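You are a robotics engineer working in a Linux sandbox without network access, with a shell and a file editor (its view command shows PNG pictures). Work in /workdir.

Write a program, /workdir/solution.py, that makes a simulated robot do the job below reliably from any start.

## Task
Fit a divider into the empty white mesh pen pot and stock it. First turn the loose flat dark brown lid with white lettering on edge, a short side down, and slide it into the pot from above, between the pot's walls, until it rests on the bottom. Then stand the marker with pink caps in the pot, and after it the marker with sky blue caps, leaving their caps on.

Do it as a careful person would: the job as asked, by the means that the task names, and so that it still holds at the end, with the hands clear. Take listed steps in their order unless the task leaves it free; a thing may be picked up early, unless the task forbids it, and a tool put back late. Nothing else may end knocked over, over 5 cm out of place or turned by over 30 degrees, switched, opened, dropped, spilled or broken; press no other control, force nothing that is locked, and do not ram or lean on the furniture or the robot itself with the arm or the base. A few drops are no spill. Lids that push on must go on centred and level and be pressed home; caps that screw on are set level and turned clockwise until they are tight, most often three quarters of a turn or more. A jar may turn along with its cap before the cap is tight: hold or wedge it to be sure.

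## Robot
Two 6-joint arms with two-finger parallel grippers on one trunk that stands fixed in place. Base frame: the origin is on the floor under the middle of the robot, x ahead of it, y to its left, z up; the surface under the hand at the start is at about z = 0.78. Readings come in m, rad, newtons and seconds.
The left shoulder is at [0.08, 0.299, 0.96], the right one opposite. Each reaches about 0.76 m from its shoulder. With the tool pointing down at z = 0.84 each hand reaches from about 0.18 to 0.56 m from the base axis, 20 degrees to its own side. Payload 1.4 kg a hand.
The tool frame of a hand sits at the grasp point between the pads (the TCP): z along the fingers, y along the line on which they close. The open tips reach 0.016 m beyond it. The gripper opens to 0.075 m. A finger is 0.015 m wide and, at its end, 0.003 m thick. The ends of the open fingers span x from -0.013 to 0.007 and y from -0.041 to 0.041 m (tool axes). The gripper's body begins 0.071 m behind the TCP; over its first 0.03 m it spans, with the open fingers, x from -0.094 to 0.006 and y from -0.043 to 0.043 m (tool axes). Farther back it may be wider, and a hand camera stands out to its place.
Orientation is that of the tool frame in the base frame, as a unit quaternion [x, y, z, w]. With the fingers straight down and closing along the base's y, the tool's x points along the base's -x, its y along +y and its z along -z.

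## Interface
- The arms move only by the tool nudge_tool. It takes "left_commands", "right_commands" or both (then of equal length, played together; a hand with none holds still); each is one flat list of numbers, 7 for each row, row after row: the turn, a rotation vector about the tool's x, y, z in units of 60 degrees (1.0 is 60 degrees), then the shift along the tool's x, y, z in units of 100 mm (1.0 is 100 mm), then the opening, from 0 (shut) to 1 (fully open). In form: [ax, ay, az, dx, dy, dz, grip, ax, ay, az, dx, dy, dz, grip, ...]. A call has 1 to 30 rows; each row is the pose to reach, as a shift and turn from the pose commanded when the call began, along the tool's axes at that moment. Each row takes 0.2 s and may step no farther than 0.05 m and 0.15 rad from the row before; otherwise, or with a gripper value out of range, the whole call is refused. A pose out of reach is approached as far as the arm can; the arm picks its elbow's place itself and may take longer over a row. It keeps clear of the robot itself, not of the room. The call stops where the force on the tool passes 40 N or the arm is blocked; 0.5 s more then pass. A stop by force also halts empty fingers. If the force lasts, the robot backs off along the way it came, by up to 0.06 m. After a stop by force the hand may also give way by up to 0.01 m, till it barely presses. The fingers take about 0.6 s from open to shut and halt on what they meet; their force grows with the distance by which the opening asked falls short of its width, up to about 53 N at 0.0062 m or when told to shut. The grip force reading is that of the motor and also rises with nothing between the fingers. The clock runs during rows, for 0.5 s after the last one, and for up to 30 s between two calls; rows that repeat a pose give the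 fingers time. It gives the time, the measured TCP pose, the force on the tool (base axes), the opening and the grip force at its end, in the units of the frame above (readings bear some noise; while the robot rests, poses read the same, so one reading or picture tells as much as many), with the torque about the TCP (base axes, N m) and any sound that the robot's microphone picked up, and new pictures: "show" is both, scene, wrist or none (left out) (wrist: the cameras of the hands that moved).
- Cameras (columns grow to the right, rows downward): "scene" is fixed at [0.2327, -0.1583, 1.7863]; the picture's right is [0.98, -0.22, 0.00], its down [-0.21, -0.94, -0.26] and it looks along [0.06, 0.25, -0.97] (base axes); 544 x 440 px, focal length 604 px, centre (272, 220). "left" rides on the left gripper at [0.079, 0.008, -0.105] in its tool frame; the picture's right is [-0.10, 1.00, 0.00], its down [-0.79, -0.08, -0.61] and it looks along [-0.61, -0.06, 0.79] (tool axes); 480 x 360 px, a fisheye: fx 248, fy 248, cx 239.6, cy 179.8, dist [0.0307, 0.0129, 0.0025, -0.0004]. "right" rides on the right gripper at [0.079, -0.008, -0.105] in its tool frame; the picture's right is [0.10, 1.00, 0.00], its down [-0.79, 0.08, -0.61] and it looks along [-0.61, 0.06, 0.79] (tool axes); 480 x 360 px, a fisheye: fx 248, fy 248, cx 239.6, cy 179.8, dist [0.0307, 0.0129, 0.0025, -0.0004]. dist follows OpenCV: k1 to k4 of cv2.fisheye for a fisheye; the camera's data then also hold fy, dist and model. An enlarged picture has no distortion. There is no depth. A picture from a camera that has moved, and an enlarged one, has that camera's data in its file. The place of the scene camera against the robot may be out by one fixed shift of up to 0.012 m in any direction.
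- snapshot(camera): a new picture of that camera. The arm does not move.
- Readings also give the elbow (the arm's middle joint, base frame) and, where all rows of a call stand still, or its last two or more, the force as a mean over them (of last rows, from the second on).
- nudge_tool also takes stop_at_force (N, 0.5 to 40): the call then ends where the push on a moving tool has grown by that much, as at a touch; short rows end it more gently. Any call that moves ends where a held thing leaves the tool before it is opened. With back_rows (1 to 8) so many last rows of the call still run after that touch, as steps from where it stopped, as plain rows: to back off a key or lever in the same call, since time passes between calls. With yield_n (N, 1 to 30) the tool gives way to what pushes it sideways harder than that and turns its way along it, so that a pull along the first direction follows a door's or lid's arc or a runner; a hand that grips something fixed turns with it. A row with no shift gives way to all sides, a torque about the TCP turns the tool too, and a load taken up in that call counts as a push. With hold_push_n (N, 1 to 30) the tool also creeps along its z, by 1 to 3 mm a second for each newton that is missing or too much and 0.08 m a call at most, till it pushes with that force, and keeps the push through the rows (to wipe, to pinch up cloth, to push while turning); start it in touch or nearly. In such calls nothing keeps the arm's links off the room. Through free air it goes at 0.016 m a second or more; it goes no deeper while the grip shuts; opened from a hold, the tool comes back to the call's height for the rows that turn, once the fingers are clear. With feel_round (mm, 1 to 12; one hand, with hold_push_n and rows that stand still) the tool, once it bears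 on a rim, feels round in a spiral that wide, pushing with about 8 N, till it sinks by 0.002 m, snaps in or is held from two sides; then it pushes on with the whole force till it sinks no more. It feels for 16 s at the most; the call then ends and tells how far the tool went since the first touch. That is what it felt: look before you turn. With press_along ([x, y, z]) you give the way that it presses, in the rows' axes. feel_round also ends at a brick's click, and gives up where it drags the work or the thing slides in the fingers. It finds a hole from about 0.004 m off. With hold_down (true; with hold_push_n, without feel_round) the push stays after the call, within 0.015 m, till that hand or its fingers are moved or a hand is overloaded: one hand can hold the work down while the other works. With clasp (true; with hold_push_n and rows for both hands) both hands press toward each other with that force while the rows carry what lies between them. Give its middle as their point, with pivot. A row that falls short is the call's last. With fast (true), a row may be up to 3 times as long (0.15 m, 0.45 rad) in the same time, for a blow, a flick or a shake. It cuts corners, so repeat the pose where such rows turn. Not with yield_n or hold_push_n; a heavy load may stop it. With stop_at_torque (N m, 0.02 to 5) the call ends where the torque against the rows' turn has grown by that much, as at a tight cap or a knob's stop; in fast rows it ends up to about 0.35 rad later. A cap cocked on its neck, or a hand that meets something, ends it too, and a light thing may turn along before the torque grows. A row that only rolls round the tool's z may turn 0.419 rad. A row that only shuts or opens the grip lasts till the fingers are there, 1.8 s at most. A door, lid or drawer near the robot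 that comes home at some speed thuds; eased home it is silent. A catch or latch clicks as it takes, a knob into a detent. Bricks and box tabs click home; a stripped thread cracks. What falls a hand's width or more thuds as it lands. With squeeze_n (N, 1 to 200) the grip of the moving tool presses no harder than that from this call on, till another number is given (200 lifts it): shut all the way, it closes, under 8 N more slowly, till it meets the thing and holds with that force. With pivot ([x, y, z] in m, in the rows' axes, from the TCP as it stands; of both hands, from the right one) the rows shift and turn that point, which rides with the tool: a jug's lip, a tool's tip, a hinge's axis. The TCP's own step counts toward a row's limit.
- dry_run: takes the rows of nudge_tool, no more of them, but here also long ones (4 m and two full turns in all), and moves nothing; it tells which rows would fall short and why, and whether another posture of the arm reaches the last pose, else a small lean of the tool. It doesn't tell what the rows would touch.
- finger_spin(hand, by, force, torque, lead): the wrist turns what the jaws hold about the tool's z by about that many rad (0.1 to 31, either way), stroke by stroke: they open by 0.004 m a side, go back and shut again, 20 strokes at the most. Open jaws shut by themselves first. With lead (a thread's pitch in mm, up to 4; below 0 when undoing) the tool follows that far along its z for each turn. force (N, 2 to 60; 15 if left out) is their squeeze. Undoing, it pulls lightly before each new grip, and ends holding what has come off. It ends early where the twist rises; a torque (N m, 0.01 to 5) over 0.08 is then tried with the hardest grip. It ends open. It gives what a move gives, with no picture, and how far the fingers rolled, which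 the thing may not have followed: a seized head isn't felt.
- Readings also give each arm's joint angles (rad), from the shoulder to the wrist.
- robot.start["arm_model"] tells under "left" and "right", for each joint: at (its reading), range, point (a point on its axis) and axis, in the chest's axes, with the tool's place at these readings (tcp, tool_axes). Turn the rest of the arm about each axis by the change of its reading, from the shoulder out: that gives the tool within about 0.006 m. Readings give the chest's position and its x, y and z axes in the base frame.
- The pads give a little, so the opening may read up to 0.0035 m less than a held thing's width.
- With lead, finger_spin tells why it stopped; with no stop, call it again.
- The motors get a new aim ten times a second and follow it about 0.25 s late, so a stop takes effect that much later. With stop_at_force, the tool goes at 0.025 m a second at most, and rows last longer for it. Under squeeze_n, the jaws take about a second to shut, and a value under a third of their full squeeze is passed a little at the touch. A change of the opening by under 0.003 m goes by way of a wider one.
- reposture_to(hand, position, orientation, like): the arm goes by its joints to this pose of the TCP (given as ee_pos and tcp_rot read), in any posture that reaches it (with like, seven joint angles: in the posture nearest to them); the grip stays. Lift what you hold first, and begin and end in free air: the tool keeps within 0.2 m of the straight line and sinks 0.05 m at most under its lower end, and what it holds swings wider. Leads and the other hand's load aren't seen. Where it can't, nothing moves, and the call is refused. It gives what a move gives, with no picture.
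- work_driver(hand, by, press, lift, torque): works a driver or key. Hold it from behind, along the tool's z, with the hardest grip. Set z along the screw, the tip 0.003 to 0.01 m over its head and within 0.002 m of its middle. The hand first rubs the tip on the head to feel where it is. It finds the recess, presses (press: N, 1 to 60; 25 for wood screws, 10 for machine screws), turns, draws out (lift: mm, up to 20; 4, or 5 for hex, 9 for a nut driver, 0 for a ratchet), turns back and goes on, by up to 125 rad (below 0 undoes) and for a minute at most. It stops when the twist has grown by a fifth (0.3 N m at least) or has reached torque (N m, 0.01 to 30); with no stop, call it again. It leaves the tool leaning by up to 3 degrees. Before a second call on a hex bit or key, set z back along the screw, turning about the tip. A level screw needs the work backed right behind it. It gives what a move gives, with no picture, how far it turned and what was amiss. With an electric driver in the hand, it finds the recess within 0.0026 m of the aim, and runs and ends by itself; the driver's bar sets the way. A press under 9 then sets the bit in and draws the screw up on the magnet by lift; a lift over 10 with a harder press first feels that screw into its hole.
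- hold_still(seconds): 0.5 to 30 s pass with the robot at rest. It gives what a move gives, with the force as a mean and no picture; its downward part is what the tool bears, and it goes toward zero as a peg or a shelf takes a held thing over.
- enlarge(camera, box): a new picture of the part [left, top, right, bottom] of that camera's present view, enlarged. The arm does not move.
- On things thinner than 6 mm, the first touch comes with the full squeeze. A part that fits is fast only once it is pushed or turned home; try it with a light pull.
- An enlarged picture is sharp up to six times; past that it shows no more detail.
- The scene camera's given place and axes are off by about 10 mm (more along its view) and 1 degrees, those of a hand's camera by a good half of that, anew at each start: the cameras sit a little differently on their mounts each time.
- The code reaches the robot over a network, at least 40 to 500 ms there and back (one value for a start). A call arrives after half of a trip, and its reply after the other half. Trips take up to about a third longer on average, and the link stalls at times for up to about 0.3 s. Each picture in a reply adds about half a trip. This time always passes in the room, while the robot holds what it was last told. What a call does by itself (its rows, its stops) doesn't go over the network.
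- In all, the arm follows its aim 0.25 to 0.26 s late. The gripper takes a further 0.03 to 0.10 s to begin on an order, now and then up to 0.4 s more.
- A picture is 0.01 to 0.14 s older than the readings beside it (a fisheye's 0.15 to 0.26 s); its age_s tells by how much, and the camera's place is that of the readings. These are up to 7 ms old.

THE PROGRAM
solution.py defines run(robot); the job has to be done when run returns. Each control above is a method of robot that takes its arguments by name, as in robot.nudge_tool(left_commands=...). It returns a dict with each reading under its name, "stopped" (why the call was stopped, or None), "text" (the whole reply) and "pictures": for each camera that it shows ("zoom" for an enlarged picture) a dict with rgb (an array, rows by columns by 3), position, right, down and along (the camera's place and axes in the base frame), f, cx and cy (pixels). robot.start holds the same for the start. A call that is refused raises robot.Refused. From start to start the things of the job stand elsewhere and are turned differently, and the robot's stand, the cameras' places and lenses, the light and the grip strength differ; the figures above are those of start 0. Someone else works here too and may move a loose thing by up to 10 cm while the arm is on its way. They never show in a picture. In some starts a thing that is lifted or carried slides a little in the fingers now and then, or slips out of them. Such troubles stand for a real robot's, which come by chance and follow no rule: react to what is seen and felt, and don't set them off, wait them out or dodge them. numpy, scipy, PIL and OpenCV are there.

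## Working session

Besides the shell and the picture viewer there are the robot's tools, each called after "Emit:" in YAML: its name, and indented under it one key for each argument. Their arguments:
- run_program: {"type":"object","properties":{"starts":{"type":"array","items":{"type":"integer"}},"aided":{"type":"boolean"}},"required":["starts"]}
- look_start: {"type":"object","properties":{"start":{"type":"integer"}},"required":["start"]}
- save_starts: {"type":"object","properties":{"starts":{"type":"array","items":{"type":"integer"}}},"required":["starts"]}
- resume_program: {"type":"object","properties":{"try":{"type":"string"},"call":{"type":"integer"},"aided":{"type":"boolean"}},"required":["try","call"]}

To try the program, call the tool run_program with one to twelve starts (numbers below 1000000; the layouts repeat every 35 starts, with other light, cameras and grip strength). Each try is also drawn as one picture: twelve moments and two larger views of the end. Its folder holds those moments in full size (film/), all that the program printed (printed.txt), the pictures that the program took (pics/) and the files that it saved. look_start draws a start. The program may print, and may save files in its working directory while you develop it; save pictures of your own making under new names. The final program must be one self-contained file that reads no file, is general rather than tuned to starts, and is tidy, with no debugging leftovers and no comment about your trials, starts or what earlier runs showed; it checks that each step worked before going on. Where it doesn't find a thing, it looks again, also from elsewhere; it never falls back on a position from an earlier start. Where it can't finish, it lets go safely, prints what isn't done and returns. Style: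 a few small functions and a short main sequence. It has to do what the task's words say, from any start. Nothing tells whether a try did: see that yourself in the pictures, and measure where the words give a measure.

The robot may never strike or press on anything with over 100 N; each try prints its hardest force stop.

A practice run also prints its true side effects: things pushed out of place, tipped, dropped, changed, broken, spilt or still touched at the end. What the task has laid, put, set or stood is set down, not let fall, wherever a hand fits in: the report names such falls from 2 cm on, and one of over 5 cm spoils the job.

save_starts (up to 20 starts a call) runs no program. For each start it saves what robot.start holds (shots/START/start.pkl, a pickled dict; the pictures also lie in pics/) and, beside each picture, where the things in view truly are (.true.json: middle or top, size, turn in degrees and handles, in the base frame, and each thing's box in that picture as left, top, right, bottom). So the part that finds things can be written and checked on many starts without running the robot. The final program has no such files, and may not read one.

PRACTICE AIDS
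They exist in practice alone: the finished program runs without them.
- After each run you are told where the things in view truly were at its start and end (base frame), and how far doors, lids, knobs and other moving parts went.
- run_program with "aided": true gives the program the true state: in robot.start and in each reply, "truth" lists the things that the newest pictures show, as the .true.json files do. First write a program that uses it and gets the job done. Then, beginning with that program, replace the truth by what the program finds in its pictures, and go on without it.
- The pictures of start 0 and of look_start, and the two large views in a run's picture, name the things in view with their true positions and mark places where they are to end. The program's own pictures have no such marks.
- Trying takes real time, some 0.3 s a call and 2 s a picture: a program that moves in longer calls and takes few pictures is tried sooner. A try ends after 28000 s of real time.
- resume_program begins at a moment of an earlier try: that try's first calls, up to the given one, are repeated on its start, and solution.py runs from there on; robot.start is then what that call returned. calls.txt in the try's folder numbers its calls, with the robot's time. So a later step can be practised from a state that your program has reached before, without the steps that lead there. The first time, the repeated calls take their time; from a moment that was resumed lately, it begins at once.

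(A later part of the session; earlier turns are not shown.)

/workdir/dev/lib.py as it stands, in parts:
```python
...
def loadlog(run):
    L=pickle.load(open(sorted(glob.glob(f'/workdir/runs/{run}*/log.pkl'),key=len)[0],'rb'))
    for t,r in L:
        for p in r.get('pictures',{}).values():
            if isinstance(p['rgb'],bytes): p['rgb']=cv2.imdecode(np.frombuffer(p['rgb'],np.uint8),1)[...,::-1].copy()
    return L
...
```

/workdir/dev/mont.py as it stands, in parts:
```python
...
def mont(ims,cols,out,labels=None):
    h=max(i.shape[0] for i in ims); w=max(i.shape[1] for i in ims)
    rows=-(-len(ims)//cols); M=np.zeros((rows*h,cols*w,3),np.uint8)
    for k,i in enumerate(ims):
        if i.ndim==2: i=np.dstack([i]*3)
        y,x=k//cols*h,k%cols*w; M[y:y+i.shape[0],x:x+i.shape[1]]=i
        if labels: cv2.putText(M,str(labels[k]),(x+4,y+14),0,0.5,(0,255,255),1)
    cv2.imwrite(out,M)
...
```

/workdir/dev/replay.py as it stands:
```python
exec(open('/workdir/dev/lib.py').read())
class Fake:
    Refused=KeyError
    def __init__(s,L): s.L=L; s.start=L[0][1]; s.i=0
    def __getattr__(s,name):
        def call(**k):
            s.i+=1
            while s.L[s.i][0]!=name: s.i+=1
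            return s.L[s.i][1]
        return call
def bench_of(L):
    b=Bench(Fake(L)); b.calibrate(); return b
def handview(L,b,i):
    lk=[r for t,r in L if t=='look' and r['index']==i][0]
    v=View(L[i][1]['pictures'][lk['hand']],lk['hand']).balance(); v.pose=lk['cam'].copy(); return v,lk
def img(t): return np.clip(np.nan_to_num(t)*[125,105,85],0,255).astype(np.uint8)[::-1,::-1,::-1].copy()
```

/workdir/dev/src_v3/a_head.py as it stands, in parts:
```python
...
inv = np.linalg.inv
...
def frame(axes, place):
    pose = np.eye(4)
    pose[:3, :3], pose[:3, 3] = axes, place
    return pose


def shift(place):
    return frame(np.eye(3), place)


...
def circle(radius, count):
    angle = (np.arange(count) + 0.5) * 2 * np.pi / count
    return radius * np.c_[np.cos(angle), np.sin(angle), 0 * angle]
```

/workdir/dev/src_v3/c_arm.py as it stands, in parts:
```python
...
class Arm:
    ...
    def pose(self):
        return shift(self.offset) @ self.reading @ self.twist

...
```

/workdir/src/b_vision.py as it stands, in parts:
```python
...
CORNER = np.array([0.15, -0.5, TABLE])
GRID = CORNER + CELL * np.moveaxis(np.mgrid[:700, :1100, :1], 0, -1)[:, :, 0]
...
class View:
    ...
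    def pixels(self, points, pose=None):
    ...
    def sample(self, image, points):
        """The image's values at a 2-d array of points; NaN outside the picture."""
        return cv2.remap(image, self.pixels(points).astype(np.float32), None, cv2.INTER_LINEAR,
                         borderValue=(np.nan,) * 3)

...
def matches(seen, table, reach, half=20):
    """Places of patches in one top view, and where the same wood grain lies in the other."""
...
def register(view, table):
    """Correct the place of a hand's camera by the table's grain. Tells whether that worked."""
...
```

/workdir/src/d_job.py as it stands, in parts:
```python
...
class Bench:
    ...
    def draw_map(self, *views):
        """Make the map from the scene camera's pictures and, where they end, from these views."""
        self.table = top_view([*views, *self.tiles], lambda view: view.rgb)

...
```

```bash
cd /workdir && python - <<'E'
exec(open('/workdir/dev/replay.py').read())
L=loadlog('024_start30'); b=bench_of(L)
v0,l0=handview(L,b,60); v1,l1=handview(L,b,70)
cam=inv(l1['true'])@l1['cam']; prior=shift((l0['true']-l0['read'])[:3,3])@l1['read']@frame(l0['read'][:3,:3].T@l0['true'][:3,:3],0)
plain=b.table; b.draw_map(v0)
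ims=[]
for t in (plain,b.table):
    v1.pose=prior@cam; ok=register(v1,t); print(ok,((v1.pose@inv(cam))-prior)[:3,3]*1000)
    P=np.array(list(matches(v1.sample(v1.rgb,GRID),t,3))); im=img(t)
    if len(P):
      r=np.linalg.norm(v1.pixels(P[:,0])-v1.pixels(P[:,1]),axis=1); print(len(P),(r<1).sum())
      for p,e in zip(P[:,0],r): i,j=((p-CORNER)[:2]*1000).astype(int); cv2.circle(im,(1099-int(j),699-int(i)),5,(0,255,0) if e<1 else (0,0,255),-1)
    ims.append(im)
v1.pose=prior@cam; ims.append(img(v1.sample(v1.rgb,GRID)))
mont([cv2.resize(x,None,fx=.6,fy=.6,interpolation=cv2.INTER_AREA) for x in ims],2,'/tmp/m.png',['plain','filled','view'])
E
grep -h "fit lid" runs/01[234]*/dbg.txt runs/020*/dbg.txt runs/024*/dbg.txt | awk '{print $4}' | cut -c1-4 | sort -n | uniq -c | head -12 | tr '\n' ' '
```

```text
True [  4.8 -14.8 -25.6]
59 57
True [  0.5 -25.4 -38.2]
37 35
      2 0.00       3 0.04       2 0.06       2 0.12       2 0.30       1 0.33       1 0.38       1 0.39       3 0.42       1 0.43       2 0.47       5 0.64 
```

View /tmp/m.png

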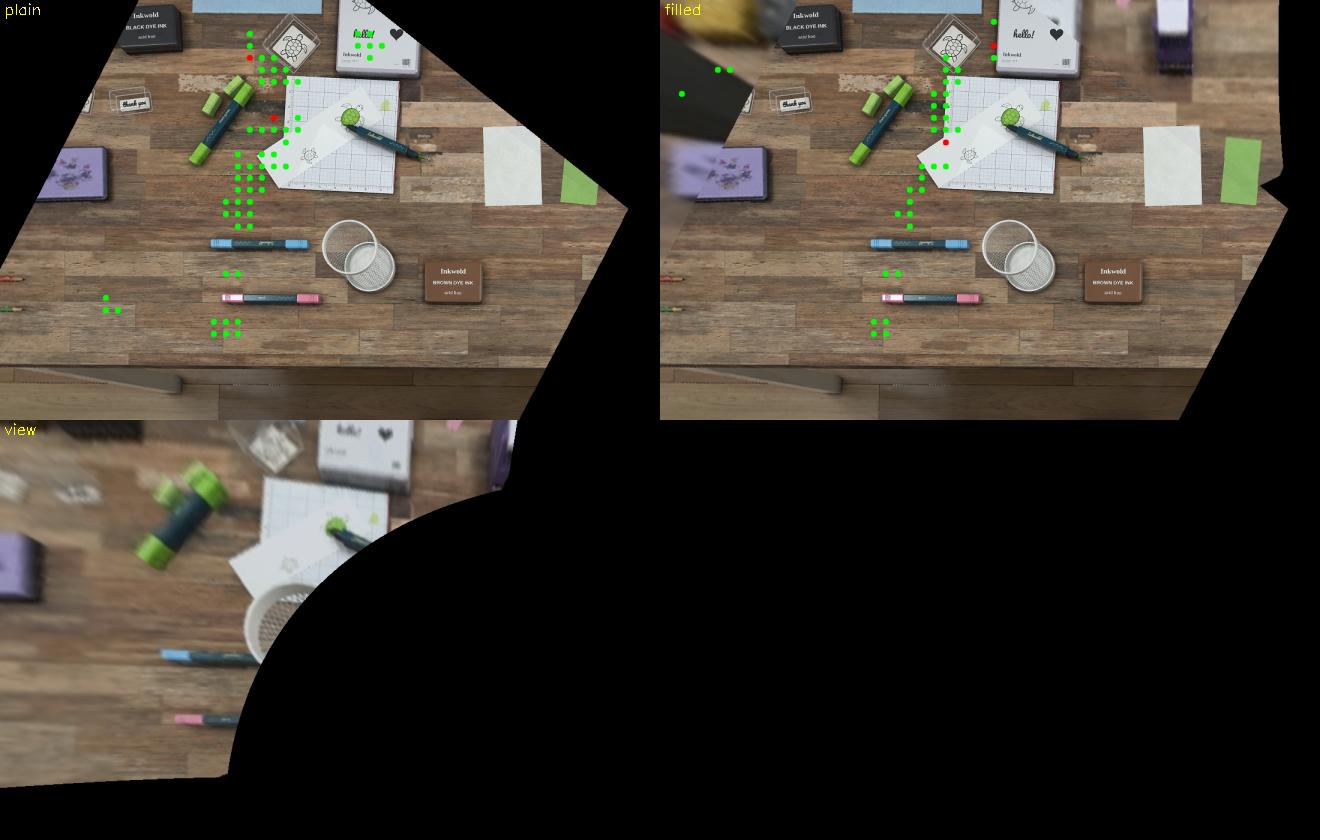

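```bash
cd /workdir; ls; wc -l src/*; cat build.sh; cat dev/ed.py
```

```text
build.sh
dev
pics
runs
shots
solution.py
src
start0
   65 src/a_head.py
  250 src/b_vision.py
  166 src/c_arm.py
  326 src/d_job.py
  807 total
#!/bin/sh
cd /workdir; cat src/[a-y]_*.py > solution.py; [ "$1" = final ] || cat dev/shim.py >> solution.py; python -c "import ast;ast.parse(open('solution.py').read())"; wc -l solution.py
def sub(f,a,b):
    s=open(f).read(); assert s.count(a)==1,(f,a,s.count(a)); open(f,'w').write(s.replace(a,b))
h,v,c,d='src/a_head.py','src/b_vision.py','src/c_arm.py','src/d_job.py'
```

```bash
cd /workdir; cat src/a_head.py src/b_vision.py
```

```text
"""Stand a lid on edge in a mesh pen pot as a divider, then stand the pink and the blue marker in it."""
from itertools import product
from operator import itemgetter

import cv2
import numpy as np
from scipy.optimize import least_squares
from scipy.spatial.transform import Rotation

TABLE = 0.78
FLOOR, RIM, POT_RADIUS = TABLE + 0.004, TABLE + 0.098, 0.04
TIP, OPEN = 0.016, 0.075  # the fingertips beyond the grasp point, and their widest gap
UP = np.array([0.0, 0.0, 1.0])
inv = np.linalg.inv
random = np.random.default_rng(0)


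class Trouble(Exception):
    """A step did not work."""


# ---------------------------------------------------------------- geometry

def unit(v):
    return v / np.linalg.norm(v, axis=-1, keepdims=True)


def frame(axes, place):
    pose = np.eye(4)
    pose[:3, :3], pose[:3, 3] = axes, place
    return pose


def shift(place):
    return frame(np.eye(3), place)


def turn(axis, degrees):
    return frame(Rotation.from_euler(axis, degrees, degrees=True).as_matrix(), 0)


def motion(step):
    """The pose for a shift and a rotation vector."""
    return frame(Rotation.from_rotvec(step[3:]).as_matrix(), step[:3])


def step_between(a, b):
    """The shift and the rotation vector that lead from pose a to pose b, in the axes of a."""
    d = inv(a) @ b
    return np.r_[d[:3, 3], Rotation.from_matrix(d[:3, :3]).as_rotvec()]


def carry(pose, points):
    return np.asarray(points) @ pose[:3, :3].T + pose[:3, 3]


def bearing(v):
    return np.degrees(np.arctan2(v[1], v[0]))


def circle(radius, count):
    angle = (np.arange(count) + 0.5) * 2 * np.pi / count
    return radius * np.c_[np.cos(angle), np.sin(angle), 0 * angle]


# ---------------------------------------------------------------- pictures

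CELL = 0.001
CORNER = np.array([0.15, -0.5, TABLE])
GRID = CORNER + CELL * np.moveaxis(np.mgrid[:700, :1100, :1], 0, -1)[:, :, 0]


def ramp(x, low, high):
    return np.clip((x - low) / (high - low), 0, 1)


def tints(rgb):
    """How much each pixel has of each colour of the job; rgb is relative to the table's colour."""
    red, green, blue = np.moveaxis(np.log(cv2.GaussianBlur(rgb, (0, 0), 0.7) + 0.03), -1, 0)
    warm, cool, light = red - green, blue - green, (red + green + blue) / 3
    return {"brown": ramp(warm, 0.02, 0.18) * ramp(cool, 0.2, 0.1),
            "pink": ramp(warm, -0.05, 0.15) * ramp(cool, 0.1, 0.4),
            "blue": ramp(warm, -0.2, -0.5) * ramp(cool, 0.2, 0.45) * ramp(light, -0.5, 0.0),
            "teal": ramp(warm, -0.25, -0.65) * ramp(light, 0.0, -0.5),
            "black": ramp(red, -0.2, -1.0) * ramp(warm, -0.6, -0.4),
            "white": np.maximum(blue, -1.0)}


class View:
    """A picture and its camera."""

    def __init__(self, picture, camera):
        axes = np.c_[picture["right"], picture["down"], picture["along"]]
        self.camera, self.given = camera, frame(Rotation.from_matrix(axes).as_matrix(), picture["position"])
        self.pose = self.given.copy()
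        self.rgb, self.f, self.dist = picture["rgb"].astype(np.float32), picture["f"], picture.get("dist")
        self.centre = np.array([picture["cx"], picture["cy"]]) - (0.5 if self.dist is None else 0)

    def pixels(self, points, pose=None):
        local = carry(inv(self.pose if pose is None else pose), points)
        if self.dist is None:
            scale = 1 / np.maximum(local[..., 2], 1e-3)
        else:
            off = np.hypot(local[..., 0], local[..., 1]) + 1e-9
            angle = np.arctan2(off, local[..., 2])
            scale = angle * np.polyval(np.r_[self.dist[::-1], 1], angle ** 2) / off
        return local[..., :2] * (self.f * scale)[..., None] + self.centre

    def sample(self, image, points):
        """The image's values at a 2-d array of points; NaN outside the picture."""
        return cv2.remap(image, self.pixels(points).astype(np.float32), None, cv2.INTER_LINEAR,
                         borderValue=(np.nan,) * 3)

    def balance(self, colour=None):
        """Take colours relative to the given one, or else to the usual colour of the table in view."""
        if colour is None:
            seen = self.sample(self.rgb, GRID[100:500:6, ::6]).reshape(-1, 3)
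            colour = np.median(seen[seen[:, 0] > 1.1 * seen[:, 2] + 8], axis=0)
        self.rgb = self.rgb / np.float32(colour)
        self.tints = tints(self.rgb)
        return self


def grain(rgb):
    grey = np.log(np.nan_to_num(rgb.mean(2), nan=1.0) + 0.2)
    return cv2.GaussianBlur(grey, (0, 0), 1.0) - cv2.GaussianBlur(grey, (0, 0), 6)


def top_view(views, pick, height=0.0, stride=1):
    """Several views put together as one picture of a level plane, seen from straight above."""
    whole = None
    for view in views:
        part = view.sample(pick(view), GRID[::stride, ::stride] + height * UP)
        whole = part if whole is None else np.where(np.isnan(part), whole, part)
    return whole


def matches(seen, table, reach, half=20):
    """Places of patches in one top view, and where the same wood grain lies in the other."""
    usable = cv2.erode(np.uint8((seen[..., 0] > 0.45) & np.isfinite(table[..., 0])), np.ones((2 * half + 1,) * 2))
    seen, table, edge = grain(seen), grain(table), half + reach
    for i, j in np.argwhere(usable[edge:-edge:half, edge:-edge:half]) * half + edge:
        fit = cv2.matchTemplate(table[i - edge:i + edge + 1, j - edge:j + edge + 1],
                                seen[i - half:i + half + 1, j - half:j + half + 1], cv2.TM_CCOEFF_NORMED)
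        m, n = np.unravel_index(fit.argmax(), fit.shape)
        if fit[m, n] > 0.55 and 0 < min(m, n) and max(m, n) < 2 * reach:
            fine = [(a - c) / (2 * (a - 2 * b + c) - 1e-9) for a, b, c in (fit[m - 1:m + 2, n], fit[m, n - 1:n + 2])]
            yield GRID[i, j], GRID[i, j] + CELL * np.r_[np.add([m, n], fine) - reach, 0]


def register(view, table):
    """Correct the place of a hand's camera by the table's grain. Tells whether that worked."""
    given = view.pose
    for nod in (0, 3, -3, 6, -6):
        view.pose = given @ turn("x", nod)
        for reach in (60, 10, 3):
            pairs = np.array(list(matches(view.sample(view.rgb, GRID), table, reach)))
            if len(pairs) < 15:
                break
            pixels, step = view.pixels(pairs[:, 0]), np.zeros(6)
            for scale in (8, 3, 1, 0.4):
                found = least_squares(lambda s: (view.pixels(pairs[:, 1], view.pose @ motion(s)) - pixels).ravel(),
                                      step, loss="cauchy", f_scale=scale, x_scale=[1, 1, 1, 5, 5, 5], max_nfev=30)
                step = found.x
            view.pose = view.pose @ motion(step)
        else:
            if np.sum(np.hypot(*found.fun.reshape(-1, 2).T) < 1) >= 25:
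                return True
    view.pose = given
    return False


# ---------------------------------------------------------------- the things, and how to find them

LETTERING = """
........................#....................#.....##.............
.............##.........##...................#.....##.............
.............##.........##...................#.....##.............
.............##..#####..##.#..##.....#.####..#..##.##.............
.............##..##..#..####...#..#....#..#..#..#..##.............
.............##..##..#..####...######.##..#..#..#..##.............
.............##..##..#..##.#...##.##...#..#..#..#..##.............
.............###.##.###.##.##...#..#...####..##.#####.............
####..####...###..#..#..#.#.......####..#..#.####....#.##..#.#..#.
#..##.#..##.#...#.#.##..#.##..#...#..##.#.#..#.......#.##..#.#.#..
####..####..#...#.#.#.###.#####...#...#..##..####....#.#.#.#.###..
#...#.#.##..#...#..##.##..#.###...#..##..#...#.......#.#.###.#.##.
##.##.#..##.##.##..##.##..#..##...####...#...####....#.#..##.#..#."""


class Thing:
    """Convex coloured parts and thin white marks, in the thing's own axes: x along it, z up as it lies.

    marks are points, the way in which the mark runs at each, and how far beside it the white has ended.
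    The thing's outline shows above the height `shown`; a fit that scores over `sure` is believed."""

    def __init__(self, name, parts=(), marks=None, height=0.0, length=0.0, width=0.0, hold=0.0, shown=-1, sure=0.2):
        self.name, self.parts, self.marks, self.shown, self.sure = name, parts, marks, shown, sure
        self.height, self.length, self.width, self.hold = height, length, width, hold
        self.room = min(width + 0.025, OPEN)  # the gap of the fingers round it

    def probes(self, eye):
        """Seen from eye: points that should have a tint, and for each two points beside it that should not."""
        for tint, corners in self.parts:
            points, out = outline(corners, eye, self.shown)
            yield tint, np.hstack([[points + k * out for k in (-d, d, d + 0.003)] for d in (0.0008, 0.0025)])
        if self.marks:
            points, ways, widths = self.marks
            across = unit(np.cross(ways, points - eye))
            yield "white", np.hstack([[points, points - d * across, points + d * across] for d in widths])


def outline(corners, eye, shown, spacing=0.004):
    """Points along the outline of a convex body seen from eye, and the way out at each."""
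    middle = corners.mean(0)
    axes = np.linalg.svd([middle - eye])[2]
    local = (corners - eye) @ axes.T
    hull = corners[cv2.convexHull(np.float32(local[:, 1:] / local[:, :1]), returnPoints=False)[:, 0]]
    edges = np.roll(hull, -1, axis=0) - hull
    ends = np.cumsum(np.linalg.norm(edges, axis=1))
    at = np.arange(spacing / 2, ends[-1], spacing)
    k = np.searchsorted(ends, at)
    points = hull[k] + edges[k] - unit(edges[k]) * (ends[k] - at)[:, None]
    out = unit(np.cross(edges[k], points - eye))
    out *= np.sign(np.sum(out * (points - middle), axis=1, keepdims=True))
    return points[points[:, 2] > shown], out[points[:, 2] > shown]


def rod(radius, start, end):
    ring = circle(radius, 12)[:, ::-1]
    return np.r_[ring + [start, 0, 0], ring + [end, 0, 0]]


def marker(tint):
    parts = [("teal", rod(0.0066, -0.0445, 0.0445)), (tint, rod(0.007, -0.0795, -0.0445)),
             (tint, rod(0.007, 0.0445, 0.0795))]
    return Thing(f"{tint} marker", parts, height=0.0067, length=0.159, width=0.0135, hold=0.032, sure=0.2)


def lid(face):
    """The lid with its lettering up (1) or down (-1)."""
    rim = circle(0.004, 16)
    rim += np.sign(rim) * [0.043, 0.03, 0]
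    rows, columns = np.nonzero([[c == "#" for c in row] for row in LETTERING.split()])
    ink = 0.001 * np.c_[columns - 32.5, np.where(rows < 8, 20.4, 7.8) - rows, 0 * rows + 5.7]
    body = np.r_[rim - 0.0055 * face * UP, rim + 0.004 * face * UP]
    marks, sure = ((ink, [1, 0, 0], [0.008]), 0.55) if face > 0 else (None, 0.34)
    return Thing("lid", [("brown", body)], marks, height=0.0057, length=0.094, width=0.068, hold=0.034, sure=sure)


def pot():
    rim = circle(0.0394, 72) - 0.0005 * UP
    return Thing("pot", marks=(rim, np.cross(UP, rim), [0.0022, 0.004]), height=RIM - TABLE, sure=0.14)


def divider():
    slab = np.mgrid[-0.0325:0.0325:2j, -0.0052:0.0052:2j, -0.093:-0.001:2j].reshape(3, -1).T
    return Thing("divider", [("brown", slab)], shown=-0.012, sure=0.3)


def fingers():
    finger = 0.001 * np.array([[1, 36.7, 16], [3.7, 36.7, 16], [3.7, 41.2, 16], [-26.5, 36.7, -19], [3.7, 49.7, -19]])
    return Thing("fingers", [("black", finger), ("black", finger * [1, -1, 1])])


LIDS = LID, UPTURNED = lid(1), lid(-1)
PINK, BLUE, POT, DIVIDER, FINGERS = marker("pink"), marker("blue"), pot(), divider(), fingers()


def fit(view, thing, pose, spread):
    """The pose near the given one at which the thing best matches the view, and a score for each tint.

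    spread tells how far it may be off, in the thing's axes: three shifts in mm, three turns in degrees and,
    if given, its size in per cent. A thing with marks is fitted by these alone, as they are the sharper."""
    spread = np.r_[spread, 0][:7] * np.r_[[0.001] * 3, [np.pi / 180] * 3, 0.01]
    probes = list(thing.probes(carry(inv(pose), view.pose[:3, 3])))[-1 if thing.marks else 0:]

    def contrasts(steps):
        axes = pose[:3, :3] @ Rotation.from_rotvec(steps[:, 3:6]).as_matrix() * (1 + steps[:, 6:, None])
        for tint, points in probes:
            points = points.reshape(-1, 3) @ axes.transpose(0, 2, 1) + carry(pose, steps[:, None, :3])
            on, left, right = np.split(view.sample(view.tints[tint], points), 3, axis=1)
            yield np.tanh(1.5 * np.maximum(np.nan_to_num(on - np.maximum(left, right)), 0))

    mean, scatter = np.zeros(7), np.eye(7)
    for count in [1200] + [250] * 14:
        trials = random.multivariate_normal(mean, scatter, count)
        cost = 0.002 * np.sum(trials ** 2, axis=1) - np.hstack(list(contrasts(trials * spread))).mean(1)
        best = trials[np.argsort(cost)[:25]]
        scatter = 0.3 * scatter + 0.7 * (best - mean).T @ (best - mean) / len(best)
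        mean = best.mean(0)
    step = mean * spread
    found = list(zip(probes, contrasts(step[None])))
    scores = [np.hstack([c for (t, _), c in found if t == tint]).mean() for tint, _ in probes]
    return pose @ motion(step[:6]) @ np.diag([1 + step[6]] * 3 + [1]), scores


def search(views, thing, count=3):
    """The likeliest poses of a thing that lies or stands anywhere on the table."""
    probes = list(thing.probes(UP))
    tops = {tint: top_view(views, lambda v: v.tints[tint], thing.height, 2) for tint, _ in probes}
    yaws = [0] if thing is POT else np.arange(0, 360 if thing is LID else 180, 6)
    scores = np.zeros((len(yaws),) + GRID[::2, ::2].shape[:2], np.float32)
    for score, yaw in zip(scores, yaws):
        for tint, points in probes:
            kernel = np.zeros((91, 91), np.float32)
            cells = np.rint(carry(turn("z", yaw), points)[..., :2] / (2 * CELL)).astype(int) + 45
            np.add.at(kernel, (cells[..., 0], cells[..., 1]), np.array([[2], [-1], [-1]]))
            score += cv2.filter2D(np.nan_to_num(tops[tint]), -1, kernel)
    for _ in range(count):
        k, i, j = np.unravel_index(scores.argmax(), scores.shape)
        scores[:, max(i - 15, 0):i + 15, max(j - 15, 0):j + 15] = 0
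        yield shift(GRID[2 * i, 2 * j] + thing.height * UP) @ turn("z", yaws[k])
```

```bash
cd /workdir; cat src/c_arm.py src/d_job.py
```

```text
# ---------------------------------------------------------------- the arms

JOINTS = [0, 1, 3, 4, 5, 6]
SLACK = 0.001 * np.array([3.5, 10, 7, 6, 6, 5])  # friction keeps each joint so far behind its aim
CLEAR = TABLE + 0.2  # above everything on the table


def leaning(place, tilt, side=0):
    """A tool pose that is tilted by so many degrees from upright, with wrist and camera towards the bearing side."""
    return shift(place) @ turn("z", side + 180) @ turn("y", 180 - tilt)


class Arm:
    """One arm. Its poses are true ones: the readings, corrected by what its camera last saw of the table."""

    def __init__(self, robot, hand):
        self.robot, self.hand, self.side, self.reply = robot, hand, 1 if hand == "left" else -1, robot.start
        model, chest = robot.start["arm_model"][hand], np.array(robot.start["chest position"])
        self.rest, self.range = np.array(model["at"])[JOINTS], np.array(model["range"])[JOINTS] + [0.03, -0.03]
        self.points, self.axes = np.array(model["point"])[JOINTS] + chest, unit(np.array(model["axis"])[JOINTS])
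        self.tool = frame(Rotation.from_matrix(np.transpose(model["tool_axes"])).as_matrix(), model["tcp"] + chest)
        self.offset, self.twist = np.zeros(3), np.eye(4)
        self.aim, self.grip = self.angles, 1.0
        self.load = self.held = None  # what it holds, and that thing's pose in the tool
        view = View(robot.start["pictures"][hand], hand).balance()
        self.camera = inv(fit(view, FINGERS, self.pose, (6, 4, 7, 0.5, 0.5, 0.5))[0]) @ view.pose

    @property
    def reading(self):
        return frame(Rotation.from_quat(self.reply[f"{self.hand}_tcp_rot"]).as_matrix(),
                     self.reply[f"{self.hand}_ee_pos"])

    @property
    def pose(self):
        return shift(self.offset) @ self.reading @ self.twist

    @property
    def angles(self):
        return self.solve(self.pose, np.array(self.reply[f"{self.hand}_joint angles"])[JOINTS])[0]

    @property
    def gap(self):
        return self.reply[f"{self.hand}_finger_gap"]

    def forward(self, angles):
        """The tool's reading at these joint angles, and how the joints move it."""
        pose, points, axes = np.eye(4), [], []
        for rotation, point, axis in zip(Rotation.from_rotvec(self.axes * (angles - self.rest)[:, None]).as_matrix(),
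                                         self.points, self.axes):
            points.append(carry(pose, point))
            axes.append(pose[:3, :3] @ axis)
            pose = pose @ frame(rotation, point - rotation @ point)
        pose = pose @ self.tool
        return pose, np.c_[np.cross(axes, pose[:3, 3] - points) @ pose[:3, :3], 0.2 * (axes @ pose[:3, :3])].T

    def solve(self, target, angles=None):
        """Joint angles for a pose, and how far they keep from the joints' stops (below 0: out of reach)."""
        target = shift(-self.offset) @ target @ inv(self.twist)
        if angles is None:
            angles = np.array([-np.radians(bearing(target[:3, 3] - self.points[0])), 0.4, 1.8, 0.8, 1.57, 0])
        for _ in range(30):
            pose, effect = self.forward(angles)
            miss = step_between(pose, target) * [1, 1, 1, 0.2, 0.2, 0.2]
            if np.linalg.norm(miss) < 2e-5:
                return angles, np.min((angles[:, None] - self.range) * [1, -1])
            change = effect.T @ np.linalg.solve(effect @ effect.T + 1e-5 * np.eye(6), miss)
            angles = (angles + change * min(1, 0.3 / np.abs(change).max()) + np.pi) % (2 * np.pi) - np.pi
        return angles, -9

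    def reach(self, target, angles=None):
        """Joint angles for a pose, or for one close by if a joint's stop is in the way."""
        angles, margin = self.solve(target, angles)
        if margin < -0.2:
            raise Trouble(f"the {self.hand} arm does not reach that far")
        return np.clip(angles, *self.range.T)

    def facing(self, pose):
        """A level frame at this pose's place, with its x towards the shoulder."""
        return shift(pose[:3, 3]) @ turn("z", bearing(self.points[0] - pose[:3, 3]))

    def lowest(self, pose):
        """The height of the fingertips, or of the load's lower end, at a pose."""
        ends = carry(self.held, np.outer([-0.5, 0.5], [self.load.length, 0, 0])) if self.load else [TIP * UP]
        return carry(pose, ends)[:, 2].min()

    def raised(self, angles):
        """These angles with the shoulder lifted until the hand and its load are clear of everything."""
        while self.lowest(self.forward(angles)[0]) < CLEAR:
            angles = angles - [0, 0.02, 0, 0, 0, 0]
        return angles

    def play(self, aims, **options):
        """Send joint angles as rows, and keep track of the aim that the motors were last given."""
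        steps = [step_between(self.forward(self.aim)[0], self.forward(aim)[0]) for aim in aims]
        rows = [[*step[3:] / np.radians(60), *step[:3] * 10, self.grip] for step in steps]
        self.reply = self.robot.nudge_tool(**{f"{self.hand}_commands": np.ravel(rows).tolist()}, **options)
        self.aim = self.angles if self.reply["stopped"] else aims[-1]
        if self.load and self.gap < self.load.width - 0.006:
            lost, self.load = self.load, None
            raise Trouble(f"the {lost.name} slipped out of the fingers")
        if self.reply["stopped"]:
            raise Trouble(f"the {self.hand} arm was stopped: {self.reply['stopped']}")

    def follow(self, path):
        """Go through joint angles, from the present ones on, aiming ahead of each joint by its slack."""
        lead, aims = self.aim - path[0], [self.aim]
        for here, there in zip(path, path[1:]):
            way = np.tanh((there - here) / 0.001)
            lead = way * np.clip(np.sign(way) * lead, 0.8 * SLACK, 1.6 * SLACK)
            count = int(np.abs(there + lead - aims[-1]) @ [1.3, 1.3, 1, 1, 1, 1] / 0.085) + 1
            aims += list(np.linspace(aims[-1], there + lead, count + 1)[1:])
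        aims.append(aims[-1])
        for k in range(1, len(aims), 30):
            self.play(aims[k:k + 30])
        self.aim = np.clip(self.aim, self.angles - 2.2 * SLACK, self.angles + 2.2 * SLACK)  # rows may fall short

    def line(self, target):
        """Joint angles along the straight way to a pose."""
        step, path = step_between(self.pose, target), [self.angles]
        for part in np.linspace(0, 1, int(np.linalg.norm(step[:3]) / 0.008) + 2)[1:]:
            path.append(self.reach(self.pose @ motion(part * step), path[-1]))
        return path

    def move(self, target, within=None):
        """Go straight to the target; if `within` is given, again while the readings are more than that off."""
        for _ in range(3):
            self.follow(self.line(target))
            miss = np.linalg.norm(step_between(self.pose, target) * [1, 1, 1, 0.07, 0.07, 0.07])
            if within is None or miss < within:
                break
        if miss > 0.011:
            raise Trouble(f"the {self.hand} hand was held up on its way")

    def travel(self, target):
        """Rise, swing over to the target high above the table, and come down to it."""
        if self.lowest(self.pose) < RIM - 0.01:
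            self.follow(self.line(shift((RIM - self.lowest(self.pose)) * UP) @ self.pose))
        first, last = self.angles, self.reach(target)
        self.follow([first, *map(self.raised, np.linspace(first, last, 6)), last])

    def set_grip(self, gap, **options):
        self.grip = gap / OPEN
        self.play([self.aim] * 3, **options)

    def let_go(self):
        thing, self.load = self.load, None
        self.set_grip(thing.room)

    def look(self, table):
        """A picture from the hand's camera, by which the arm also learns where it truly is."""
        view = View(self.robot.snapshot(camera=self.hand)["pictures"][self.hand], self.hand)
        view.pose = self.pose @ self.camera
        register(view.balance(), table)
        true = view.pose @ inv(self.camera)
        self.offset, self.twist = true[:3, 3] - self.reading[:3, 3], frame(self.reading[:3, :3].T @ true[:3, :3], 0)
        return view

    def park(self):
        """Lift the hand and take it aside, out of the scene camera's way."""
        aside = leaning([0.27, 0.45 * self.side, CLEAR + 0.07], 10, 180 + 20 * self.side)
        if np.linalg.norm((self.pose - aside)[:3, 3]) > 0.04:
            self.travel(aside)
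        if self.grip < 1 and not self.load:
            self.set_grip(OPEN)


# ---------------------------------------------------------------- the workplace

class Bench:
    """The arms, the scene camera, the pot, and a map of the table in whose frame everything is measured."""

    def __init__(self, robot):
        self.robot, self.arms = robot, [Arm(robot, "right"), Arm(robot, "left")]
        self.scene_error, self.pot = np.eye(4), None
        self.park()
        scene = self.scene()
        tiles = [self.zoom(scene, [x, y, TABLE], 0.16) for x in (0.66, 0.38) for y in (-0.3, 0.3, 0)]
        self.tiles = [scene] + [tile for tile in tiles if tile]
        self.draw_map()

    def draw_map(self, *views):
        """Make the map from the scene camera's pictures and, where they end, from these views."""
        self.table = top_view([*views, *self.tiles], lambda view: view.rgb)

    def calibrate(self):
        """Put the map to scale: the size of the lid's lettering tells how far away the scene camera is."""
        pose, view = self.find(LID)
        if view.camera == "scene":
            size = np.linalg.norm(fit(view, LID, pose, (1, 1, 0, 0, 0, 0.5, 2.5))[0][:3, 0])
            self.scene_error = shift((view.pose - pose)[:3, 3] * (1 / size - 1))
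            for tile in self.tiles:
                tile.pose = self.scene_error @ tile.given
            self.draw_map()

    @property
    def holder(self):
        return next((arm for arm in self.arms if arm.load), None)

    def park(self):
        for arm in self.arms:
            arm.park()

    def scene(self):
        view = View(self.robot.snapshot(camera="scene")["pictures"]["scene"], "scene")
        view.pose = self.scene_error @ view.given
        return view.balance()

    def zoom(self, wide, place, reach):
        """An enlarged view of a place in a wide view; None if it lies outside."""
        points = place + reach * unit(random.normal(size=(1, 2000, 3))) * [1, 1, 0.5]
        pixels = wide.pixels(points[0])
        box = np.clip([pixels.min(0), pixels.max(0)], 0, wide.rgb.shape[1::-1]).astype(int)
        if np.min(box[1] - box[0]) < 30:
            return None
        view = View(self.robot.enlarge(camera=wide.camera, box=box.ravel().tolist())["pictures"]["zoom"], wide.camera)
        view.pose = wide.pose @ inv(wide.given) @ view.given
        ratios = (view.sample(view.rgb, points) + 1) / (wide.sample(wide.rgb, points) + 0.01)
        return view.balance(np.nanmedian(ratios[0], axis=0))

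    def views(self):
        """The table as the scene camera sees it, and then as each empty hand does from above."""
        self.park()
        yield self.scene()
        for arm, y in zip(self.arms, (-0.15, 0.15)):
            if not arm.load:
                self.park()
                arm.travel(leaning([0.32, y, CLEAR + 0.07], 10, 180))
                yield arm.look(self.table)

    def find(self, thing):
        """Where a thing is on the table, and the view that shows it."""
        for wide in self.views():
            for pose in search([wide], thing):
                view = self.zoom(wide, pose[:3, 3], max(thing.length / 2 + 0.025, 0.85 * thing.height)) or wide
                pose, scores = fit(view, thing, pose, (3, 3, 0, 0, 0, 3 * (thing is not POT)))
                if min(scores) > thing.sure:
                    self.park()
                    return pose, view
        raise Trouble(f"the {thing.name} was not found")

    def post(self, arm):
        """Take a hand to where its camera sees the pot: past its own load, or well away from the other hand's."""
        spot, back = arm.facing(self.pot), max(0.125, np.linalg.norm(arm.points[0] - self.pot[:3, 3]) - 0.45)
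        if self.holder not in (arm, None):
            spot, back = spot @ turn("z", -22 * arm.side), 0.19
        arm.travel(spot @ leaning([back, 0.125 * bool(arm.load), 0.135], 32))

    def watch(self, arm):
        """The pot's exact pose as that hand sees it, and a wide and a close view."""
        wide = arm.look(self.table)
        close = self.zoom(wide, self.pot[:3, 3], 0.06) or wide
        pot = sight(close, POT, self.pot, (3, 3, 0, 0, 0, 0))
        if np.linalg.norm(pot - self.pot) > 0.009:
            raise Trouble("the pot has moved")
        return pot, wide, close


def sight(view, thing, pose, spread):
    """The exact pose of a thing that should be near the given one, though parts of it may be in shadow."""
    pose, scores = fit(view, thing, pose, spread)
    if max(scores) < thing.sure:
        raise Trouble(f"the {thing.name} is not where it was")
    return pose


# ---------------------------------------------------------------- picking up and putting down

TILT = 30  # of the tool as it takes a thing; with the thing on end, the hand is then above the table and the pot
HAND = 0.001 * np.array([[x, y, z] for x, z in ((0, -70), (-50, -70), (-94, -70), (-94, -130), (90, -105))
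                         for y in (-48, 0, 48)])


def grasp_on(thing, end, hold, tilt):
    """The tool in the thing's axes: the tips on the table, `hold` from the middle, the wrist leaning outwards."""
    tips = [hold, 0, 0.009 * abs(np.sin(np.radians(tilt))) - thing.height]
    return turn("z", end) @ shift(tips) @ turn("y", 180 + tilt) @ shift(-TIP * UP)


def approach(thing, grasp, height):
    """The tool on its way down to a grasp, with the thing in view; behind the lid, which barely fits in the gap."""
    end = np.sign(grasp[0, 3])
    return shift([end * (0.026 * (thing in LIDS) - 1.5 * height * max(end * grasp[0, 2], 0)), 0, height]) @ grasp


def ease(bench, arm, thing, pose, grasp):
    """How well an arm gets to a thing on the table, for its joints and for the pot; below 0 it does not."""
    tools = [pose @ grasp, pose @ approach(thing, grasp, 0.11)]
    hand = np.r_[HAND, np.outer([-1, 1], [0, thing.room / 2 + 0.01, 0])]
    room = min(np.hypot(*carry(inv(bench.pot) @ tool, hand).T[:2]).min() for tool in tools) - POT_RADIUS - 0.012
    return min(10 * room, *(arm.solve(tool)[1] for tool in tools))


def choose_grasp(bench, thing, pose, holds, tilts):
    """The ease, the arm and the grasp of the easiest of these ways to take a thing."""
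    grasps = [grasp_on(thing, *way) for way in product((0, 180), holds, tilts)]
    return max(((ease(bench, arm, thing, pose, grasp), arm, grasp) for arm, grasp in product(bench.arms, grasps)),
               key=itemgetter(0))


def pick_up(bench, arm, thing, pose, grasp):
    """Come down to the thing by stages, looking at each, and take hold of it."""
    arm.set_grip(thing.room)
    arm.travel(pose @ approach(thing, grasp, 0.1))
    pose = sight(arm.look(bench.table), thing, pose, (4, 4, 0, 0, 0, 3))
    for height, within in ((0.045, 0.004), (0.008, 0.0015)):
        for _ in range(4):
            arm.move(pose @ approach(thing, grasp, height), within)
            pose = sight(arm.look(bench.table), thing, pose, (3, 3, 0, 0, 0, 2))
            if abs(step_between(pose @ approach(thing, grasp, height), arm.pose)[1]) < within:
                break
    for height in (0.004, -0.0025):
        arm.move(pose @ shift(height * UP) @ grasp)
    pose = sight(arm.look(bench.table), thing, pose, (3, 3, 0, 0, 0, 2))
    if np.linalg.norm((arm.pose - pose @ grasp)[:3, 3]) > 0.007:
        raise Trouble(f"the fingers did not get down round the {thing.name}")
    arm.set_grip(0, squeeze_n=30)
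    arm.load, arm.held = thing, inv(arm.pose) @ pose
    if abs(arm.gap - thing.width) > 0.004:
        arm.let_go()
        raise Trouble(f"the fingers did not close on the {thing.name}")


def free_spot(bench, arm):
    """A pose on a bare part of the table at which the load can be laid down and is then easy to take."""
    thing, view = arm.load, next(bench.views())
    patch = np.mgrid[-1:1:30j, -1:1:15j, :1].T[0] * [thing.length / 2 + 0.02, thing.width / 2 + 0.03, 0]

    def merit(pose):
        bare = np.mean(np.abs(np.log(view.sample(view.rgb, carry(pose, patch)) + 0.03)).max(-1) < 0.7)
        return min(10 * (bare - 0.96), ease(bench, arm, thing, pose, inv(arm.held)),
                   choose_grasp(bench, thing, pose, [thing.hold], [TILT])[0])

    spots = product((0.37, 0.42, 0.47), np.arange(-0.28, 0.3, 0.07), (90, 270))
    return max((shift([x, y, TABLE + thing.height]) @ turn("z", yaw) for x, y, yaw in spots), key=merit)


def put_down(bench):
    """Lay the load on the table and let go."""
    arm = bench.holder
    tool = free_spot(bench, arm) @ inv(arm.held)
    arm.travel(shift(0.1 * UP) @ tool)
    for height in (0.04, 0):
        arm.look(bench.table)
        arm.move(shift(height * UP) @ tool, 0.004)
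    arm.let_go()


def fetch(bench, thing):
    """Get the thing into a hand by one end; if it lies awkwardly for that, first lay it somewhere better."""
    for _ in range(2):
        pose, _ = bench.find(thing)
        merit, arm, grasp = choose_grasp(bench, thing, pose, [thing.hold], [TILT])
        if merit > 0:
            return pick_up(bench, arm, thing, pose, grasp)
        merit, arm, grasp = choose_grasp(bench, thing, pose, [thing.hold, thing.length / 2 - 0.013], [-25, 0, 15, 35])
        if merit < 0:
            break
        pick_up(bench, arm, thing, pose, grasp)
        put_down(bench)
    raise Trouble(f"the {thing.name} lies out of reach")


# ---------------------------------------------------------------- putting in

# The load's lower end, stage by stage: depth under the rim, shift to the side, roll. The lid goes in corner first.
DEEP = [(depth, 0, 0) for depth in np.linspace(0.022, RIM - FLOOR + 0.002, 6)]
LID_STAGES = [(-0.05, 0, 0), (-0.018, -0.004, -12), (-0.003, -0.004, -12), (0.001, 0.002, -12), (0.012, 0, -12), *DEEP]
MARKER_STAGES = [(-0.075, 0, 0), (-0.018, 0, 0), (0.006, 0, 0), *DEEP]


def upright(arm, foot):
    """The tool pose that stands the load along the z of the frame foot, the wrist towards its x, the tips clear."""
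    flip = turn("z", 0 if inv(arm.held)[0, 3] > 0 else 180)
    pose = foot @ turn("z", 180) @ turn("y", -90) @ shift([arm.load.length / 2, 0, 0]) @ flip @ inv(arm.held)
    return shift(max(RIM + 0.002 - carry(pose, [0.004, 0, TIP])[2], 0) * UP) @ pose


def check_hold(bench, arm, watcher):
    """See that the pot is still there, and how the load now sits; a marker's slant only shows from the side."""
    own, (_, side, _) = arm.look(bench.table), bench.watch(watcher)
    pose = arm.pose @ arm.held
    if arm.load in LIDS:
        pose = sight(own, arm.load, pose, (5, 1.5, 4, 1.5, 4, 1.5))
    else:
        pose = fit(own, arm.load, pose, (0, 2, 0, 0, 0, 1.5))[0]
        pose = fit(side, arm.load, pose, (6, 0, 6, 0, 4, 0))[0]
    arm.held = inv(arm.pose) @ pose


def find_divider(view, pot):
    """The pose of the lid's upper edge as measured from the pot's mouth, its y pointing ahead."""
    rough = [fit(view, DIVIDER, pot @ turn("z", yaw), (0, 6, 0, 0, 0, 6))[0] for yaw in range(-165, 0, 15)]
    edge, (score,) = max((fit(view, DIVIDER, edge, (1, 1, 0, 0, 0, 2)) for edge in rough), key=itemgetter(1))
    if score < DIVIDER.sure:
        raise Trouble("the lid is not to be seen in the pot")
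    return inv(pot) @ edge @ turn("z", 180 * (edge[0, 1] < 0))


def compartment(edge, facing, way):
    """The way into the pot's far (1) or near (-1) half: leaning along the divider, away from the hand."""
    middle = edge[:3, 1] * (edge[:3, 3] @ edge[:3, 1] + way * (POT_RADIUS + 0.004)) / 2
    askew = edge[:3, :3].T @ facing[:3, :3]
    return frame(edge[:3, :3], facing[:3, 3] + middle) @ turn("y", -6 * np.sign(askew[0, 0])) @ frame(askew, 0)


def line_up(bench, arm, watcher, foot):
    """Bring the load's lower end to a place above the pot, correcting by what both hands see."""
    for _ in range(4):
        arm.move(upright(arm, foot), 0.0025)
        check_hold(bench, arm, watcher)
        if np.linalg.norm((arm.pose @ inv(upright(arm, foot)) @ foot - foot)[:3, 3] * [1, 1, 0.6]) < 0.0028:
            break


def plan_entry(bench, arm):
    """Look at the pot from the hand with the load; the poses of the load's lower end on its way in."""
    bench.post(arm)
    pot, wide, close = bench.watch(arm)
    bench.draw_map(wide)  # over the pot, the hand only sees the far part of the table
    way_in, stages = arm.facing(bench.pot), LID_STAGES
    if arm.load not in LIDS:
        way_in = compartment(find_divider(close, pot), way_in, 1 if arm.load is PINK else -1)
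        stages = MARKER_STAGES
    return [way_in @ shift([0, aside, -depth]) @ turn("x", roll) for depth, aside, roll in stages]


def put_in(bench):
    """Turn the load on end, lower it into the pot while the other hand watches, and let go at the bottom."""
    arm, watcher = sorted(bench.arms, key=lambda arm: not arm.load)
    high, low, *inside = plan_entry(bench, arm)
    watcher.offset = arm.offset
    arm.travel(upright(arm, high))
    bench.post(watcher)
    check_hold(bench, arm, watcher)
    line_up(bench, arm, watcher, low)
    for foot in inside:
        arm.move(upright(arm, foot))
        if FLOOR + 0.02 < foot[2, 3] < RIM - 0.02:
            arm.look(bench.table)
    arm.let_go()
    arm.move(shift(0.012 * UP) @ arm.pose)  # off the rim first, or the fingertips take the pot along
    arm.move(arm.pose @ shift(-0.07 * UP))


def stands_in_pot(bench, thing):
    """Whether two cameras agree that the lid's edge is level with the rim, or that a marker's cap is above it."""
    bench.pot, far = bench.find(POT)
    bench.post(bench.arms[0])
    pot, wide, close = bench.watch(bench.arms[0])
    if thing is LID:
        apart = step_between(find_divider(far, bench.pot), find_divider(close, pot))
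        return abs(apart[1]) < 0.012 and abs(np.sin(apart[5])) < 0.25
    above = pot[:3, 3] + np.mgrid[-0.08:0.08:0.003, -0.08:0.08:0.003, 0.02:0.07:0.003].reshape(3, 54, -1).T
    caps = [view.sample(view.tints[thing.parts[-1][0]], above) > 0.3 for view in (far, wide)]
    return np.sum(np.all(caps, axis=0)) > 40


# ---------------------------------------------------------------- the job

def attempt(step, bench, *arguments):
    """What a step returns; None if it does not work."""
    try:
        return step(bench, *arguments)
    except (Trouble, bench.robot.Refused) as trouble:
        print(trouble)


def bring_in(bench, thing):
    bench.pot, _ = bench.find(POT)
    if not bench.holder:
        fetch(bench, UPTURNED if thing is LID and not attempt(Bench.find, bench, LID) else thing)
    put_in(bench)


def stock(bench, thing):
    """Try until the thing is seen standing in the pot; every other try begins with a fresh grip."""
    for count in range(8):
        attempt(bring_in, bench, thing)
        if not bench.holder and attempt(stands_in_pot, bench, thing):
            return True
        if bench.holder and count % 2:
            attempt(put_down, bench)
    return False


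def run(robot):
    bench, to_do = Bench(robot), [LID, PINK, BLUE]
    attempt(Bench.calibrate, bench)
    while to_do and stock(bench, to_do[0]):
        to_do.pop(0)
    attempt(Bench.park, bench)
    print("not in the pot: " + ", ".join(thing.name for thing in to_do) if to_do else "done")
```

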